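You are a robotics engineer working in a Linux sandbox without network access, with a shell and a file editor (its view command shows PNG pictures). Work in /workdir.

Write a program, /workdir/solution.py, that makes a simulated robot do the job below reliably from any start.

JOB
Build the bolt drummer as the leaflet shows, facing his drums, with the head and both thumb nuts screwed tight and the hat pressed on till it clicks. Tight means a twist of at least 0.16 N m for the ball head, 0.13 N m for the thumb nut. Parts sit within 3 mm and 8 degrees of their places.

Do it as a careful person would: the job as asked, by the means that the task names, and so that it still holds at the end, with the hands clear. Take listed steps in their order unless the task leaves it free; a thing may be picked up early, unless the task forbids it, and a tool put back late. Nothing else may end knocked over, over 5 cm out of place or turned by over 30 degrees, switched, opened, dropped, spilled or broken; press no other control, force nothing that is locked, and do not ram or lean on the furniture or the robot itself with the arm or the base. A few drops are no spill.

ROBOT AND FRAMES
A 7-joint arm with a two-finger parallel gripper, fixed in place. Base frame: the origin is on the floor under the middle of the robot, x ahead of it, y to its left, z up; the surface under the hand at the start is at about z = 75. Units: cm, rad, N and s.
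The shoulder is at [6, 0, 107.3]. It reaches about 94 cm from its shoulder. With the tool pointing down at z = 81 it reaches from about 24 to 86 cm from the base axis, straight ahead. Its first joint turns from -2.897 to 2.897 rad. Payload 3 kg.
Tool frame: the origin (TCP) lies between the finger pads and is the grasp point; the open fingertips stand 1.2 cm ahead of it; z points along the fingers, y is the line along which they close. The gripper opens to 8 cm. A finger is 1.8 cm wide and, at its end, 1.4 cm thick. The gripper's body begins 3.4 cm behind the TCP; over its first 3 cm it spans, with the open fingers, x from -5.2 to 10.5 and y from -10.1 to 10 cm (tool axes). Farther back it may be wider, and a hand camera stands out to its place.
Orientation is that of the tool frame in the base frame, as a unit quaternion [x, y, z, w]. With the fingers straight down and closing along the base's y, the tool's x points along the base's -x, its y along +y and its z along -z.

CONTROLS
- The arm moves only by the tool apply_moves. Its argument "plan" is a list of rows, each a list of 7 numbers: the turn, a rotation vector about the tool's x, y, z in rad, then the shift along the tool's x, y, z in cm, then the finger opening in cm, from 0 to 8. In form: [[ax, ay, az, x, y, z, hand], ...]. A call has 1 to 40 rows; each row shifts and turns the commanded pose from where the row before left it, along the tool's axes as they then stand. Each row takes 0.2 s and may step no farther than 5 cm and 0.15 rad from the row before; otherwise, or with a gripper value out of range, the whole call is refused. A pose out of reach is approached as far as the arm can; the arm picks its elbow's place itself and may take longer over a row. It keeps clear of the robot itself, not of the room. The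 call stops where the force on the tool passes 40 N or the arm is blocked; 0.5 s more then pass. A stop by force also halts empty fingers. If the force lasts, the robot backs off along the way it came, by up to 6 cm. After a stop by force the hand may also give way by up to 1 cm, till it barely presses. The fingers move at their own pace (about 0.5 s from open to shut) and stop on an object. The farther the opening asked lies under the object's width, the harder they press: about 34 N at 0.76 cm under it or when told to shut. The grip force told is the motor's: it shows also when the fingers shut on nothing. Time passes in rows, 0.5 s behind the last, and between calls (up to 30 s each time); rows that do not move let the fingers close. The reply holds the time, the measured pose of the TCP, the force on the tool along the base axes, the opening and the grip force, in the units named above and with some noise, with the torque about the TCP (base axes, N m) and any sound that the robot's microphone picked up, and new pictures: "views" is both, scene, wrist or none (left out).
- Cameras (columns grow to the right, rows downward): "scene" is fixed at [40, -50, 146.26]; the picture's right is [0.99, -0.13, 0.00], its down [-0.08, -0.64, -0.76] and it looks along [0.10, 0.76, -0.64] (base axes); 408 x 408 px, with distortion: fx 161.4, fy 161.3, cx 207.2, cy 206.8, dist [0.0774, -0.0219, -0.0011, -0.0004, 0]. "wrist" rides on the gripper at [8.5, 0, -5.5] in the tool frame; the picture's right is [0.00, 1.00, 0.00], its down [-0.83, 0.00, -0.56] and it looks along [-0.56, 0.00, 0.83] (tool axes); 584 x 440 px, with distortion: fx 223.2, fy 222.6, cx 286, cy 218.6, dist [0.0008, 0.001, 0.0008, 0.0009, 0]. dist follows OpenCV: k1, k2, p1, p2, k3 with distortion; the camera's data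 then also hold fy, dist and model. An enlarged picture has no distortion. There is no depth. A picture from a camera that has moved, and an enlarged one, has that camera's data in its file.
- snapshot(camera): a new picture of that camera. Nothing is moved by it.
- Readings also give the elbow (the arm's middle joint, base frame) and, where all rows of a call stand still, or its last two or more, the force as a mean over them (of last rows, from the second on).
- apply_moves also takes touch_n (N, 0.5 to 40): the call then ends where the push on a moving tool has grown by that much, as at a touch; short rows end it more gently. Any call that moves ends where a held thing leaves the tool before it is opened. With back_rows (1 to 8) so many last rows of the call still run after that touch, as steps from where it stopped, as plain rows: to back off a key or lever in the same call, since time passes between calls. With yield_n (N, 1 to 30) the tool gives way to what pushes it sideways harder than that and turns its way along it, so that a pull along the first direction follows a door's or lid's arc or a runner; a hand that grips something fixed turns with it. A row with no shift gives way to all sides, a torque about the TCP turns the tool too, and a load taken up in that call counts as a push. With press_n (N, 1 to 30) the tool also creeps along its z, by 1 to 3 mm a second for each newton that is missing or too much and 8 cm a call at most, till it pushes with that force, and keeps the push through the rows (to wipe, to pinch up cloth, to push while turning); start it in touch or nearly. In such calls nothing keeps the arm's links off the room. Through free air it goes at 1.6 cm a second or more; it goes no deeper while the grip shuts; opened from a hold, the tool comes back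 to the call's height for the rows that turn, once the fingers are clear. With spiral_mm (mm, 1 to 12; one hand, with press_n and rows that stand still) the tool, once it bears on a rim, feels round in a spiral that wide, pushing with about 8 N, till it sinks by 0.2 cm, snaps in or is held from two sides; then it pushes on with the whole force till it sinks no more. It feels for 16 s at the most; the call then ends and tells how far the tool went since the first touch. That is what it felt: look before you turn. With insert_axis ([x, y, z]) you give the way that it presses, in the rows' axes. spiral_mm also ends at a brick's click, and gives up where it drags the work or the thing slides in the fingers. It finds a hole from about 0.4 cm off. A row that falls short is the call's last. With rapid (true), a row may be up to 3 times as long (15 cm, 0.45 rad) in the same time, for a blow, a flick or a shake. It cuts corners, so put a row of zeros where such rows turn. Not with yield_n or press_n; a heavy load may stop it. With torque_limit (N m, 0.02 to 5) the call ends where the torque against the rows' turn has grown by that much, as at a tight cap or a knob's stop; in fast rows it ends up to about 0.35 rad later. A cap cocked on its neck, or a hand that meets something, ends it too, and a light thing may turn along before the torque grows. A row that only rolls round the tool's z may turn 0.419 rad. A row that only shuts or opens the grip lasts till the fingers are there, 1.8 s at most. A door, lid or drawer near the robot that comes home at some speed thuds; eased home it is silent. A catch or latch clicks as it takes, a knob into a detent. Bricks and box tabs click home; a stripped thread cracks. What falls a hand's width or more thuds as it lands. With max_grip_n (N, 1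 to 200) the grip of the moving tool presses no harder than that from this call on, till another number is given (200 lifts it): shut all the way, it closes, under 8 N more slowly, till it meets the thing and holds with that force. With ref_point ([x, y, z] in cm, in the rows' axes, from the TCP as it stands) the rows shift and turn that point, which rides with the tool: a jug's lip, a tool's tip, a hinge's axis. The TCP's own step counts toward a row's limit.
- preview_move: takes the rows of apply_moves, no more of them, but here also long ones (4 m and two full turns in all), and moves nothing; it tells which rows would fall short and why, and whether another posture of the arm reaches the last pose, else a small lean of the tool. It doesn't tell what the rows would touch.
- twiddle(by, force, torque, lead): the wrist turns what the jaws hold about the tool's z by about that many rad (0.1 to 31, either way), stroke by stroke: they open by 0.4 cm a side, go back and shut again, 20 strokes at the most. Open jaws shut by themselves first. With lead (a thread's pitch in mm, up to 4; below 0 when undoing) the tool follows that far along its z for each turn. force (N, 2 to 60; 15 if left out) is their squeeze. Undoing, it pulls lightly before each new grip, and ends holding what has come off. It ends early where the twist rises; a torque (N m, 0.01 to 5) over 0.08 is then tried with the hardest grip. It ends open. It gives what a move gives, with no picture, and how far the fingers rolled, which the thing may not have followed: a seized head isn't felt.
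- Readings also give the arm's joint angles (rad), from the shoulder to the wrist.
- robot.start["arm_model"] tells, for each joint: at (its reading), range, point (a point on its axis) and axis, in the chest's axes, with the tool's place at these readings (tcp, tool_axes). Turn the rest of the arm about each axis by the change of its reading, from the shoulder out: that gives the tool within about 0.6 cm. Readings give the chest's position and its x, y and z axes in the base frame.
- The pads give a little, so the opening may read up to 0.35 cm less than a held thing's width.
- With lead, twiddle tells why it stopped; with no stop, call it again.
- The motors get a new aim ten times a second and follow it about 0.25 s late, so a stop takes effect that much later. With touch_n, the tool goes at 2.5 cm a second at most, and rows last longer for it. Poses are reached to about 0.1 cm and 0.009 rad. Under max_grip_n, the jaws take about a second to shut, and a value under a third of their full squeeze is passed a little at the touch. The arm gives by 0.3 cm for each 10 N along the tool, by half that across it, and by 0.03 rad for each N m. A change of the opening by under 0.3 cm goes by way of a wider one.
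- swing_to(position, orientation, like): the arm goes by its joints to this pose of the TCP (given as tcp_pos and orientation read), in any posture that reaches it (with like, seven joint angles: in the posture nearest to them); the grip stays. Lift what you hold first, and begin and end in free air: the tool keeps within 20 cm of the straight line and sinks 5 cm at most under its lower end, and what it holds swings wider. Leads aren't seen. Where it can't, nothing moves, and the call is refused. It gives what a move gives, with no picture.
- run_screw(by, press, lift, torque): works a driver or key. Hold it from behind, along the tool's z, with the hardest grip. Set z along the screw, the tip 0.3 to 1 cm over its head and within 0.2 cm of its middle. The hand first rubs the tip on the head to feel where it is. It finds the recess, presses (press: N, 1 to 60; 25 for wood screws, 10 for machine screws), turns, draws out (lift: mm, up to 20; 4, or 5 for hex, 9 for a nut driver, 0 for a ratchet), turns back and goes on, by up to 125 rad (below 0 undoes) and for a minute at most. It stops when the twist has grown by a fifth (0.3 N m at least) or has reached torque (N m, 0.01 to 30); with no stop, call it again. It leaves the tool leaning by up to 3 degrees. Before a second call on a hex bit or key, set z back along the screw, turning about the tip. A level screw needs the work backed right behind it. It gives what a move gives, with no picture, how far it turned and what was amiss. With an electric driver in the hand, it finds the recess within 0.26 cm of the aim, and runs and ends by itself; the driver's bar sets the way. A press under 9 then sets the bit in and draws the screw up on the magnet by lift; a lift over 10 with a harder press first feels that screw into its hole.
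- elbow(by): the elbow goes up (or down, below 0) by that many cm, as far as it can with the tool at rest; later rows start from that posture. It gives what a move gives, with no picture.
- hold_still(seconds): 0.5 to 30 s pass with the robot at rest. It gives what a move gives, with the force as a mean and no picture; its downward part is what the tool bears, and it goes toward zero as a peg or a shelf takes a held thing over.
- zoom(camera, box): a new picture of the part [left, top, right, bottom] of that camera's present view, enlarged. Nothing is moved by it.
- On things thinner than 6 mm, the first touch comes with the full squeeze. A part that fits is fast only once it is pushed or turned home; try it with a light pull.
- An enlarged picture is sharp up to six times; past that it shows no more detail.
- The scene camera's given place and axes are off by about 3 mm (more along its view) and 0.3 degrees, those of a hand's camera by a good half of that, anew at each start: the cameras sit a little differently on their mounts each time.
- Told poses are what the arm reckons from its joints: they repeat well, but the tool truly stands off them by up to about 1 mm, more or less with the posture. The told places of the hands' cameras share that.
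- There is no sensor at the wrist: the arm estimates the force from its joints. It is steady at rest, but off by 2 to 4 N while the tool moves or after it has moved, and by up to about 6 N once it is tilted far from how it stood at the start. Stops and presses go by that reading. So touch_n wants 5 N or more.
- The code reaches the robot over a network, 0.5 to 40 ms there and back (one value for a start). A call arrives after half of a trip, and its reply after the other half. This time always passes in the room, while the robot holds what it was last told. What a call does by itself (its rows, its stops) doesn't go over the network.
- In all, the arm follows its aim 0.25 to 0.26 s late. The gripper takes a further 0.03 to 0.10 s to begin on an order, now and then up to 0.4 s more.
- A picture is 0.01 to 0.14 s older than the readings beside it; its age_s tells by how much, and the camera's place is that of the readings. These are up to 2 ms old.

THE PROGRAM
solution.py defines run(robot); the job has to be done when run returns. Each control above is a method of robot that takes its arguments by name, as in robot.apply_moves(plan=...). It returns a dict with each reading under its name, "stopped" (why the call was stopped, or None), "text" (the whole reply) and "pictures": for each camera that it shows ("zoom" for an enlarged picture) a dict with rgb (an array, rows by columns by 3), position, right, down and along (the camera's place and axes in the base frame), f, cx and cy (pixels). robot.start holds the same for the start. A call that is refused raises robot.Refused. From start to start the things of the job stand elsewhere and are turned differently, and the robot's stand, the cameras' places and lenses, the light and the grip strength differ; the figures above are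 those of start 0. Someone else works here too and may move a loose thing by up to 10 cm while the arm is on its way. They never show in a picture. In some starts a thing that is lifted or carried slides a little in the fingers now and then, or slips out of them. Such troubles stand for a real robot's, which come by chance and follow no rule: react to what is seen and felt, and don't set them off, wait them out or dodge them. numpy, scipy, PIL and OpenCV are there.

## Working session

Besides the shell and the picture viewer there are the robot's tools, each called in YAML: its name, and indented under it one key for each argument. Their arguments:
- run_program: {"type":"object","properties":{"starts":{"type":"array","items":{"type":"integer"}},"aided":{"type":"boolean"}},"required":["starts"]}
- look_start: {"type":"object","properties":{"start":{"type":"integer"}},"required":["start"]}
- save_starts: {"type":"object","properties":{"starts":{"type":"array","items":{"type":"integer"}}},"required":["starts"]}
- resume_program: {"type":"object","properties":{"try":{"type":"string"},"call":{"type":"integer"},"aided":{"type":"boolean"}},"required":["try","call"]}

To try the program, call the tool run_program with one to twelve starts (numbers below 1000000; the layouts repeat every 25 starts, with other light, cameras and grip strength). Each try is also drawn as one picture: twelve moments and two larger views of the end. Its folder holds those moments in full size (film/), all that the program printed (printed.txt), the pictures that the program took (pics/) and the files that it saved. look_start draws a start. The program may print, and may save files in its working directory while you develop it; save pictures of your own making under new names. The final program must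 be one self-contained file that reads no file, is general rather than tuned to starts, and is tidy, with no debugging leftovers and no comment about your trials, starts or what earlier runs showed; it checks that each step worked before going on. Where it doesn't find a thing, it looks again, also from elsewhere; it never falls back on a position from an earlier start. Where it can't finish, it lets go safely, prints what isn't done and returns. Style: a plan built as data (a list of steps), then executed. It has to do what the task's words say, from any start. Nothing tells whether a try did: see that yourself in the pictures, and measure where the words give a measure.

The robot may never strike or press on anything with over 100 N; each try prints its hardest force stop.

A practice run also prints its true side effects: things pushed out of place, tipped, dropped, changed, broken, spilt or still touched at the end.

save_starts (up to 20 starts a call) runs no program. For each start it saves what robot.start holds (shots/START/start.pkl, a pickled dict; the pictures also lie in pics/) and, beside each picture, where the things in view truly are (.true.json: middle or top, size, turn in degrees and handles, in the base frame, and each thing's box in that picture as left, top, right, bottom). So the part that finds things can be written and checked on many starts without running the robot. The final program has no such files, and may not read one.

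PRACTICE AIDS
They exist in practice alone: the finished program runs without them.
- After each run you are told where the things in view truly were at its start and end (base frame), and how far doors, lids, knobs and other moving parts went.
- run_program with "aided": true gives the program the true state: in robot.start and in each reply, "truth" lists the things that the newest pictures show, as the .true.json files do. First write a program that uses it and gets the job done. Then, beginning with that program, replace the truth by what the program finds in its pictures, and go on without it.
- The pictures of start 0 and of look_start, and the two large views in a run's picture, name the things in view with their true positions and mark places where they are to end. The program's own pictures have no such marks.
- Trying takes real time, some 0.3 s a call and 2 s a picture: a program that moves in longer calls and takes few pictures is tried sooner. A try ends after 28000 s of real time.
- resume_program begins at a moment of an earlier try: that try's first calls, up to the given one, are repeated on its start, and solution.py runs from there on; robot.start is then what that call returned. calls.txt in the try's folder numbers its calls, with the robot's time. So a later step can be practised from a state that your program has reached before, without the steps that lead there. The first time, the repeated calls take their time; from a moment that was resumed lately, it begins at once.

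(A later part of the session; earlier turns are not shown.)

```bash
cd /workdir && ls && wc -l src/* dev/*.py
```

```text
dev
pics
runs
shots
solution.py
src
start0
    88 src/a_head.py
   213 src/b_shapes.py
   236 src/c_parts.py
   226 src/d_sight.py
   187 src/e_find.py
   112 src/f_reach.py
   161 src/g_arm.py
   126 src/h_bench.py
   148 src/i_plan.py
    42 src/k_job.py
    61 dev/base.py
     5 dev/build.py
     6 dev/ed.py
    66 dev/exp1.py
     2 dev/exp1_c.py
    61 dev/exp2.py
    58 dev/exp3.py
    12 dev/exp4.py
    14 dev/exp5.py
    62 dev/exp6.py
    70 dev/exp7.py
    18 dev/exp8.py
    24 dev/fitarm.py
    45 dev/fitleg.py
    20 dev/io_.py
    81 dev/lib.py
    22 dev/mont.py
     6 dev/mz.py
    19 dev/pegs.py
    24 dev/pegs2.py
    11 dev/prep.py
     6 dev/prof.py
    28 dev/rob.py
     9 dev/rp.py
    21 dev/stats.py
   143 dev/survey_prog.py
    11 dev/tb2.py
    27 dev/tboard.py
    12 dev/tdiag.py
    22 dev/tfind.py
    12 dev/tik.py
    17 dev/tone.py
    21 dev/tplan.py
    23 dev/tspots.py
    22 dev/x_log.py
     8 dev/x_survey.py
  2608 total
```

```bash
cd /workdir && cat src/a_head.py src/b_shapes.py src/c_parts.py
```

```text
"""Builds the bolt drummer. Lengths are in cm, angles in rad, poses are 4 x 4 matrices."""
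from collections import Counter
from contextlib import suppress
from dataclasses import dataclass
from functools import cache, cached_property
from itertools import cycle
from typing import NamedTuple

import cv2
import numpy as np
from scipy.optimize import linear_sum_assignment
from scipy.spatial import ConvexHull, KDTree
from scipy.spatial.transform import Rotation

X, Y, Z = np.eye(3)
deg = np.radians


# ---------------------------------------------------------------- poses

def shift(x=0.0, y=0.0, z=0.0):
    pose = np.eye(4)
    pose[:3, 3] = x, y, z
    return pose


def turn(vector):
    """The pose that turns by a rotation vector."""
    pose = np.eye(4)
    pose[:3, :3] = cv2.Rodrigues(np.asarray(vector, float))[0]
    return pose


def frame(x, y, z, origin):
    pose = np.eye(4)
    pose[:3] = np.stack([x, y, z, origin], 1)
    return pose


def inverse(pose):
    return frame(*pose[:3, :3], -pose[:3, 3] @ pose[:3, :3])


def carry(pose, points):
    return np.asarray(points, float) @ pose[:3, :3].T + pose[:3, 3]


def placed(pose, origin):
    """The same orientation at another place."""
    return frame(*pose[:3, :3].T, origin)


def turn_between(a, b):
    """The rotation vector from pose a to pose b, in a's axes."""
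    return Rotation.from_matrix(a[:3, :3].T @ b[:3, :3]).as_rotvec()


def length(v):
    return np.sqrt(np.sum(np.square(v), axis=-1))


def unit(v):
    return v / np.maximum(length(v), 1e-9)[..., None]


def angle(a, b):
    return float(np.arccos(np.clip(unit(a) @ unit(b), -1, 1)))


def wrap(a):
    return (a + np.pi) % (2 * np.pi) - np.pi


def aligning(a, b):
    """The shortest turn that takes direction a to direction b."""
    axis = np.cross(a, b)
    if length(axis) < 1e-6:
        axis = np.cross(a, X if abs(a[0]) < 0.9 else Y)
    return turn(unit(axis) * angle(a, b))


def downward(heading, origin, lean=0.0):
    """The tool pointing down, its camera looking toward heading; lean lifts the fingers that way."""
    return shift(*origin) @ turn(Z * heading) @ turn(Y * (np.pi - lean))


def corners(x, y, z):
    return np.array([(a, b, c) for a in x for b in y for c in z], float)


# ---------------------------------------------------------------- solids
# Each solid tells the signed distance of points, its outline as seen from an eye
# (points and tangents), and points that cover its skin.

def stroke(a, b, step):
    count = max(1, round(float(length(b - a)) / step))
    points = a + (np.arange(count)[:, None] + 0.5) / count * (b - a)
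    return points, np.tile(unit(b - a), (count, 1))


def ring(centre, axis, radius, step):
    count = max(8, round(2 * np.pi * radius / step))
    u, v = (X, Y) if axis is Z else aligning(Z, axis)[:3, :2].T
    a = np.arange(count)[:, None] * 2 * np.pi / count
    return centre + radius * (np.cos(a) * u + np.sin(a) * v), np.cos(a) * v - np.sin(a) * u


def joined(curves):
    return tuple(np.concatenate(c) for c in zip(*curves))


class Lathe:
    """A turned body; its profile of (r, z) runs outward, up and inward again."""

    def __init__(self, *profile, at=np.eye(4)):
        self.a = np.array(profile, float)
        self.b = np.roll(self.a, -1, 0)
        wall = ((self.a[:, 0] > 0) | (self.b[:, 0] > 0)) & (length(self.b - self.a) > 0)
        self.a, self.b, self.at, self.back = self.a[wall], self.b[wall], at, inverse(at)

    def distance(self, points):
        p = carry(self.back, points)
        r, z = np.hypot(p[..., 0], p[..., 1]), p[..., 2]
        nearest, inside = np.inf, False
        for (r0, z0), (dr, dz) in zip(self.a, self.b - self.a):
            u, v = r - r0, z - z0
            t = np.clip((u * dr + v * dz) / (dr * dr + dz * dz), 0, 1)
            nearest = np.minimum(nearest, (u - t * dr) ** 2 + (v - t * dz) ** 2)
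            if dz:
                inside = inside ^ (((v >= 0) != (v >= dz)) & (u < v * dr / dz))
        return np.where(inside, -1, 1) * np.sqrt(nearest)

    def outline(self, eye, step):
        x, y, height = carry(self.back, eye)
        curves = [ring(Z * z, Z, r, step) for r, z in self.a if r > 0]
        for (r0, z0), (r1, z1) in zip(self.a, self.b):
            if z1 - z0 > step / 2:
                cosine = (r0 + (r1 - r0) / (z1 - z0) * (height - z0)) / max(np.hypot(x, y), 1e-6)
                for side in (-1, 1) if abs(cosine) < 1 else ():
                    a = np.arctan2(y, x) + side * np.arccos(cosine)
                    out = np.array([np.cos(a), np.sin(a), 0])
                    curves.append(stroke(r0 * out + z0 * Z, r1 * out + z1 * Z, step))
        points, tangents = joined(curves)
        return carry(self.at, points), tangents @ self.at[:3, :3].T

    def skin(self, step):
        rings = [p for a, b in zip(self.a, self.b) for p in np.linspace(a, b, 1 + int(length(b - a) / step), False)]
        return carry(self.at, np.concatenate([ring(Z * z, Z, r, step)[0] for r, z in rings]))


class Block:
    """The convex hull of some corners."""

    def __init__(self, points):
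        hull = ConvexHull(points)
        self.planes = hull.equations[np.unique(hull.equations.round(6) + 0.0, axis=0, return_index=True)[1]]
        self.faces = hull.points[hull.simplices]
        self.edges = [hull.points[np.delete(hull.simplices[i], k)]
                      for i, others in enumerate(hull.neighbors) for k, j in enumerate(others)
                      if i < j and hull.equations[i, :3] @ hull.equations[j, :3] < 0.99]

    @cached_property
    def rim(self):
        return np.unique(self.skin(1.5).round(3), axis=0)

    def distance(self, points):
        return (points @ self.planes[:, :3].T + self.planes[:, 3]).max(-1)

    def outline(self, eye, step):
        return joined([stroke(a, b, step) for a, b in self.edges])

    def skin(self, step):
        lines = [np.linspace(a, b, 2 + int(length(b - a) / step)) for a, b in self.edges]
        return np.concatenate(lines + [self.faces.mean(1)])


class Rod:
    """A rod with round ends; a ball where both ends are one."""

    def __init__(self, a, b, radius):
        self.a, self.b, self.radius = np.array(a, float), np.array(b, float), radius

    def distance(self, points):
        d, p = self.b - self.a, points - self.a
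        t = np.clip(p @ d / max(d @ d, 1e-9), 0, 1)
        return length(p - t[..., None] * d) - self.radius

    def outline(self, eye, step):
        curves, ball = [], length(self.b - self.a) < 1e-6
        for end in (self.a,) if ball else (self.a, self.b):
            sine = self.radius / length(eye - end)
            sight = unit(eye - end)
            curves.append(ring(end + sight * self.radius * sine, sight, self.radius * np.sqrt(1 - sine ** 2), step))
        for side in () if ball else (-1, 1):
            out = side * self.radius * unit(np.cross(self.b - self.a, eye - self.a))
            curves.append(stroke(self.a + out, self.b + out, step))
        return joined(curves)

    def skin(self, step):
        bands = np.linspace(-1.4, 1.4, 3 + int(3 * self.radius / step))
        ball = np.concatenate([ring(Z * self.radius * np.sin(a), Z, self.radius * np.cos(a), step)[0] for a in bands])
        spine = np.linspace(self.a, self.b, 1 + int(np.ceil(length(self.b - self.a) / step)))
        points = (spine[:, None] + ball).reshape(-1, 3)
        return points[self.distance(points) > -0.02]


class Wire:
    """A line through some points that shows as an edge from every side."""

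    def __init__(self, *points):
        self.points = np.array(points, float)

    def distance(self, points):
        return np.zeros(points.shape[:-1])

    def outline(self, eye, step):
        return joined([stroke(a, b, step) for a, b in zip(self.points, self.points[1:])])

    def skin(self, step):
        return self.points


class Shape:
    """A union of solids, less a bore."""
    SIGHT_STEPS = np.concatenate([np.arange(0.04, 0.3, 0.05), np.arange(0.3, 2, 0.13), np.arange(2, 8, 0.22)])

    def __init__(self, *solids, bore=None):
        self.solids, self.bore = solids, bore

    def distance(self, points):
        d = np.min([s.distance(points) for s in self.solids], 0)
        return np.maximum(d, -self.bore.distance(points)) if self.bore else d

    @cached_property
    def skin(self):
        return np.concatenate([s.skin(0.25) for s in self.solids])

    @cached_property
    def cloud(self):
        """A sparser skin."""
        return self.skin[np.unique(np.rint(self.skin / 0.22), axis=0, return_index=True)[1]]

    @cached_property
    def centre(self):
        return (self.skin.min(0) + self.skin.max(0)) / 2

    @cached_property
    def radius(self):
        return float(length(self.skin - self.centre).max())

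    def hides(self, points, eye, steps):
        """Which of the points lie behind this shape for that eye."""
        rays = points[:, None] + steps[:, None] * unit(eye - points)[:, None]
        return (self.distance(rays) < -0.006).any(1)

    def covers(self, points, eye):
        """Which of some points off this shape it hides from that eye."""
        sights, hidden = unit(eye - points), np.zeros(len(points), bool)
        middle = ((self.centre - points) * sights).sum(1)
        near = length(points + middle[:, None] * sights - self.centre) < self.radius
        points, sights, way = points[near], sights[near], np.maximum(middle[near] - self.radius, 0.05)
        gap = np.zeros(len(points))
        for _ in range(14):
            gap = self.distance(points + way[:, None] * sights)
            way += np.maximum(gap, 0)
        hidden[near] = gap < 0.02
        return hidden

    def outline(self, eye, step, wanted=None):
        points, tangents = joined([s.outline(eye, step) for s in self.solids + ((self.bore,) if self.bore else ())])
        keep = length(np.cross(tangents, unit(eye - points))) > 0.2
        if wanted:
            keep &= wanted(points)
        keep[keep] = np.abs(self.distance(points[keep])) < 0.004
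        keep[keep] = ~self.hides(points[keep], eye, self.SIGHT_STEPS[self.SIGHT_STEPS < 2 * self.radius])
        return points[keep], tangents[keep]


def box(x, y, z):
    return Block(corners(x, y, z))


def tube(inner, outer, height, bevel):
    return Lathe((inner, 0), (outer - bevel, 0), (outer, bevel), (outer, height - bevel),
                 (outer - bevel, height), (inner, height))


def hexagon(flats, height, phase=0.0):
    a = phase + np.arange(6) * np.pi / 3
    rim = flats / np.sqrt(3) * np.stack([np.cos(a), np.sin(a)], 1)
    return Block([(x, y, z) for x, y in rim for z in (0, height)])


def nut_bore(radius, height, bevel):
    wide = radius + bevel
    return Lathe((0, -0.1), (wide, -0.1), (wide, 0), (radius, bevel), (radius, height - bevel),
                 (wide, height), (wide, height + 0.1), (0, height + 0.1))


def both_sides(make):
    return [solid for side in (-1, 1) for solid in make(np.array([side, 1, 1]))]


# ---------------------------------------------------------------- the kit

@dataclass(eq=False)
class Kind:
    """A kind of part. Its origin is the middle of its foot; its z runs up its bore."""
    shape: Shape
    pinches: list  # where the pads may take it: (middle, way of closing about z in degrees, width, cost)
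    rests: list  # its directions that may point down when it lies loose
    steady: int = 2  # how many of the first rests it can be put down in
    sides: int = 0  # how many turns about z look alike; 0 where it is round
    flips: bool = False  # whether it is alike either way up
    warm: bool = False  # whether it is of brass or red
    pale_top: bool = False  # whether only the colour tells its top from its copper foot

    @cached_property
    def trunk(self):
        """Points on its main body."""
        return self.shape.solids[0].skin(1)

    @cached_property
    def height(self):
        return float(self.trunk[:, 2].max())

    @cached_property
    def alike(self):
        """The turns that leave it as it was."""
        count = self.sides or 24
        turns = [turn(Z * 2 * np.pi * i / count) for i in range(count)]
        return np.array(turns + [self.flip @ t for t in turns if self.flips])

    @cached_property
    def mouth(self):
        """The height of its bore's lower end."""
        return 0.0 if self.sides else float(self.shape.skin[np.hypot(*self.shape.skin[:, :2].T) < 0.9, 2].min())

    @cached_property
    def flip(self):
        return shift(z=self.height) @ turn(X * np.pi)

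    @cached_property
    def postures(self):
        """For each rest, the ways it may lie so on a level ground at height 0, its body over the origin."""
        poses = []
        for down in self.rests:
            lying = aligning(np.array(down, float), -Z)
            middle = carry(lying, Z * self.height / 2)
            lying = shift(-middle[0], -middle[1], -carry(lying, self.shape.skin)[:, 2].min()) @ lying
            repeats = self.sides if down[:2] == (0, 0) else 1 + self.flips
            count = int(np.ceil(min(12 * self.shape.radius, 36) / repeats)) if repeats else 1
            poses.append([turn(Z * 2 * np.pi * i / (count * max(repeats, 1))) @ lying for i in range(count)])
        return poses


UP, OVER, SIDE = (0, 0, -1), (0, 0, 1), (1, 0, 0)


def sleeve(inner, outer, height, bevel, **traits):
    pinches = [((0, 0, height - min(0.45, height / 2)), 0, 2 * outer, 0)]
    return Kind(Shape(tube(inner, outer, height, bevel)), pinches, [UP, SIDE], flips=True, **traits)


def cymbal(radius):
    shape = Shape(Lathe((0.345, 0.3), (0.7, 0.3), (radius, 0), (radius, 0.15), (0.7, 0.44), (0.345, 0.46)))
    return Kind(shape, [((0, 0, 0.07), 0, 2 * radius, 0)], [UP, OVER], warm=True)


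def leg(side):
    hip, knee, ankle = (side * np.array(p) for p in ((0.45, -0.8, 0.6), (1.4, -3.01, 0.81), (1.7, -3.33, -2.55)))
    foot = Block(side * corners((1.45, 1.98), (-4.2, -3.05), (-2.96, -2.6)))
    return [Rod(hip, knee, 0.23), Rod(knee, ankle, 0.23), foot]


def drumming_arm(side):
    shoulder, elbow, hand, butt, tip = (side * np.array(p) for p in (
        (0.88, 0, 0.62), (2.6, -0.41, -0.99), (2.4, -2.6, -0.58), (2.24, -2.18, -0.39), (3.63, -5.14, -1.58)))
    return [Rod(shoulder, elbow, 0.195), Rod(elbow, hand, 0.195), Rod(shoulder, shoulder, 0.28),
            Rod(hand, hand, 0.31), Rod(butt, tip, 0.11)]


KIT = {
    "brass sleeve": sleeve(0.345, 0.6, 2.5, 0.03, warm=True),
    "steel sleeve": sleeve(0.345, 0.6, 4.6, 0.03),
    "tall sleeve": sleeve(0.345, 0.6, 6.6, 0.03),
    "coil spring": sleeve(0.45, 0.685, 3.0, 0.07),
    "felt washer": sleeve(0.345, 0.7, 0.8, 0, warm=True),
    "wide washer": Kind(Shape(tube(0.44, 1.5, 0.25, 0)), [((0, 0, 0.12), 0, 3.0, 0)], [UP], flips=True),
    "small cymbal": cymbal(1.7),
    "large cymbal": cymbal(2.4),
    "thumb nut": Kind(
        Shape(Lathe((0.335, 0), (0.84, 0), (0.89, 0.15), (0.89, 0.95), (0.84, 1.1), (0.335, 1.1))),
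        [((0, 0, 0.7), 0, 1.78, 0)], [UP, SIDE], flips=True),
    "long nut": Kind(
        Shape(hexagon(1.7, 3.0, deg(30)), bore=nut_bore(0.44, 3.0, 0.08)),
        [((0, 0, 2.55), 0, 1.7, 0), ((0, 0, 2.55), 90, 1.96, 0.5), ((0, 0, 1.5), 90, 1.96, 0.6)],
        [UP, SIDE], sides=6, flips=True),
    "ball bearing": Kind(
        Shape(tube(0.85, 2.0, 1.2, 0.06), tube(1.2, 1.6, 1.2, 0)),
        [((0, 0, 0.6), 0, 4.0, 0)], [UP, SIDE], flips=True),
    "copper drum": Kind(
        Shape(Lathe((0, 0), (1.33, 0), (1.33, 1.4), (1.39, 1.4), (1.39, 1.6), (0, 1.6))),
        [((0, 0, 1.1), 0, 2.78, 0)], [UP, SIDE, OVER], pale_top=True),
    "six-sided drum": Kind(
        Shape(hexagon(2.7, 1.4, deg(30)), Lathe((0, 1), (1.31, 1), (1.31, 1.6), (0, 1.6))),
        [((0, 0, 0.9), 0, 2.7, 0), ((0, 0, 0.9), 90, 3.12, 0.6)], [UP, SIDE, OVER], sides=6),
    "leg nut": Kind(
        Shape(hexagon(1.9, 1.2, deg(30)), *both_sides(leg), bore=nut_bore(0.44, 1.2, 0.08)),
        [((0, 0, 0.65), 0, 1.9, 0), ((0, 0, 0.65), 180, 1.9, 0)],
        [(0, 0.75, -1), UP, (0, 0.33, -1), (0, 1.1, -1), (0, -0.1, 1)], steady=1, sides=1),
    "arm nut": Kind(
        Shape(hexagon(1.7, 1.1), *both_sides(drumming_arm), bore=nut_bore(0.44, 1.1, 0.08)),
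        [((0, 0, 0.6), 90, 1.7, 0), ((0, 0, 0.6), 270, 1.7, 0),
         ((0, -1.2, -0.84), 0, 5.55, 0.3), ((0, -1.2, -0.84), 180, 5.55, 0.3)],
        [(0, 1.05, -1), (0, 0.11, -1), (0, 0.5, -1), (0, -0.5, 1)], steady=1, sides=1),
    "ball head": Kind(
        Shape(Rod((0, 0, 1.5), (0, 0, 1.5), 1.25), Lathe((0.42, 0), (0.7, 0), (0.7, 1), (0.42, 1)),
              Lathe((0, 2), (0.72, 2), (0.72, 2.52), (0.25, 2.52), (0.25, 2.85), (0.17, 3.05), (0, 3.05)),
              bore=Lathe((0.26, 2.52), (1, 2.52), (1, 3), (0.26, 3))),
        [((0, 0, 1.5), 0, 2.5, 0)], [UP, (1, 0, -0.2), (1, 0, 1.1)]),
    "hat": Kind(
        Shape(Lathe((0, 0), (1.5, 0), (1.5, 0.16), (0.805, 0.16), (0.805, 1.06), (0.705, 1.16), (0, 1.16))),
        [((0, 0, 0.75), 0, 1.61, 0), ((0, 0, 0.08), 0, 3.0, 0.5)], [UP, (1, 0, 0.75), OVER]),
}


@dataclass(eq=False)
class Part:
    name: str
    pose: np.ndarray
    support: float = 0.0  # the share of its outline that was seen
    proof: float = 0.0  # the length of that in cm, less what chance would give

    @property
    def worth(self):
        return self.proof * self.support

    @property
    def certain(self):
        return self.support > 0.4 and self.proof > 8

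    @property
    def kind(self):
        return KIT[self.name]

    @property
    def body(self):
        return self.kind.shape, self.pose

    @property
    def middle(self):
        return carry(self.pose, Z * self.kind.height / 2)


# ---------------------------------------------------------------- the work place
# All is reckoned in the frame of the blue board: from its middle, x to the right, y toward the leaflet.

DESK, BOARD, PLATE = 75.0, 75.6, 76.6  # heights
FRONT = -21.7  # the desk's near edge
HERE = np.eye(4)


def post(x, y, radius, top):
    """A steel post with a threaded tip."""
    neck = top - 2 * radius - 0.58
    return Lathe((0, PLATE), (radius - 0.015, PLATE), (radius - 0.015, neck), (radius, neck), (radius, top - radius / 2),
                 (radius - 0.1, top), (0, top), at=shift(x, y))


def cradle(side):
    wall = [(x, 0.7 + side[0] * y, z) for x in (-1.8, 1.8)
            for y, z in ((0.66, PLATE), (0.94, PLATE), (0.94, 77.43), (0.78, 77.43), (0.66, 77.25))]
    roller = Lathe((0, -0.2), (0.3, -0.2), (0.3, 1.6), (0, 1.6), at=shift(side[0] * 1.43, 0, 76.93) @ turn(-X * deg(90)))
    pin = Lathe((0, PLATE), (0.285, PLATE), (0.285, 80.08), (0.195, 80.2), (0, 80.2), at=shift(side[0] * 4.2, 3))
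    return [Block(wall), roller, pin]


def peg(x, y, radius, shoulder, top):
    """A wooden peg; a part rests on its shoulder."""
    foot = [(2.1 * radius, BOARD), (2.1 * radius, shoulder)] if shoulder > BOARD else []
    profile = (0, BOARD), *foot, (radius, shoulder), (radius, top - 0.1), (radius - 0.08, top), (0, top)
    return Shape(Lathe(*profile, at=shift(x, y)))


PLATE_BLOCK = Block(np.vstack([corners((-10, 10), (-1, 11), (BOARD, PLATE - 0.08)),
                               corners((-9.92, 9.92), (-0.92, 10.92), (PLATE,))]))
IRONS = [post(0, 8.8, 0.4, 86.6), post(-8.21, 6.6, 0.3, 83.46), post(8.21, 6.6, 0.3, 84.49), *both_sides(cradle)]
PLINTH = Shape(PLATE_BLOCK, *IRONS)
PEGS = [(-28.5, 10, 0.38, 78.8, 79.6), (-20, 10, 0.38, BOARD, 76.4), (-14.5, 10, 0.36, BOARD, 76.2),
        (15, 10, 0.37, 76.8, 77.35), (21.5, 10, 0.38, BOARD, 76.4), (27.5, 10, 0.28, 77.0, 77.4),
        (-29, 1, 0.28, 77.0, 77.4), (-21.5, 2.5, 0.28, BOARD, 76.4), (-15, 2.5, 0.28, BOARD, 76.4),
        (27.5, 1.5, 0.38, 77.6, 78.4), (20.5, -3.5, 0.28, BOARD, 76.4), (-27, -7.5, 0.28, 77.0, 77.4),
        (-7.5, -7, 0.27, 76.4, 76.8), (9, -7, 0.28, BOARD, 76.4)]
RACK = Shape(*(box((23.7, 27.3), y, (BOARD, 76.4)) for y in ((-10.45, -10.15), (-8.85, -8.55))),
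             *(box(x, (-10.2, -8.8), (BOARD, 76.25)) for x in ((23.8, 24.35), (26.65, 27.2))))
FITTINGS = [(shape, HERE) for shape in (*map(Shape, IRONS), *(peg(*p) for p in PEGS), RACK)]
GROUND = [box((-150, 58), (FRONT, 80), (60, DESK)), box((-34, 34), (-14.5, 14.5), (DESK, BOARD)), PLATE_BLOCK]
BASE = Shape(*GROUND[1:], *IRONS, *(peg(*p).solids[0] for p in PEGS))
NEIGHBOURS = [Block([(x, y, z) for x in (-5.2, 35.7) for y, z in ((15.6, DESK), (30.8, 101.5), (45, 101.5), (45, DESK))]),
              box((-42, -5), (22, 37), (DESK, 78.5)),  # the leaflet, then the keyboard,
              box((36, 54), (8.7, 31), (DESK, 77.7)),  # the scale and what stands behind them
              box((-150, 60), (37, 80), (DESK, 130))]


def ground_under(points, margin=0.0):
    x, y = np.abs(points[..., 0]) - margin, points[..., 1]
    on_plate, on_board = (x < 10) & (np.abs(y - 5) < 6 + margin), (x < 34) & (np.abs(y) < 14.5 + margin)
    return np.where(on_plate, PLATE, np.where(on_board, BOARD, DESK))


# ---------------------------------------------------------------- the hand, in the tool's frame

def pad_edges(opening):
    """The edges of the finger pads that the wrist camera sees."""
    lines = [[(0.9, 0.953, 0.7), (0.9, 0.949, -0.6)], [(0.9, 1.35, -0.706), (0.9, 1.0, -0.706)],
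             [(0.8, 0.811, -0.712), (-0.8, 0.811, -0.712)], [(-0.86, 0.75, -0.671), (-0.86, 0.1, -0.671)],
             [(0.765, 0.1, 0.96), (0.765, 1.3, 0.96)]]
    return Shape(*[Wire(*(line + Y * opening / 2) * (1, side, 1)) for line in lines for side in (-1, 1)])


@cache
def fingers(opening):
    finger = np.vstack([corners((-0.9, 0.9), (0, 1.4), (1.2,)), corners((-0.92, 0.92), (0, 1.5), (-0.7,)),
                        corners((-1.1, 1.1), (0.3, 2.8), (-3.4,))])
    return Shape(*[Block((finger + Y * opening / 2) * (1, side, 1)) for side in (-1, 1)])


def slab(half_width, *profile):
    return Block([(x, y, z) for x, z in profile for y in (-half_width, half_width)])


HAND = [slab(10.2, *((side * x, z) for side in (-1, 1) for x, z in ((1.7, -3.4), (2.2, -5), (2.7, -11)))),
        slab(1.7, (-5.3, -4.4), (-2, -4.4), (-2, -11), (-5.3, -11)),
        slab(2.3, (9.4, -4.8), (7.4, -6.2), (9.1, -8.5), (11, -7.2)),
        slab(2.3, (2, -9), (7.6, -6.4), (9.1, -8.5), (2, -12)),
        Block(np.vstack([ring(Z * z, Z, 5.2, 4)[0] for z in (-11, -27)]))]
```

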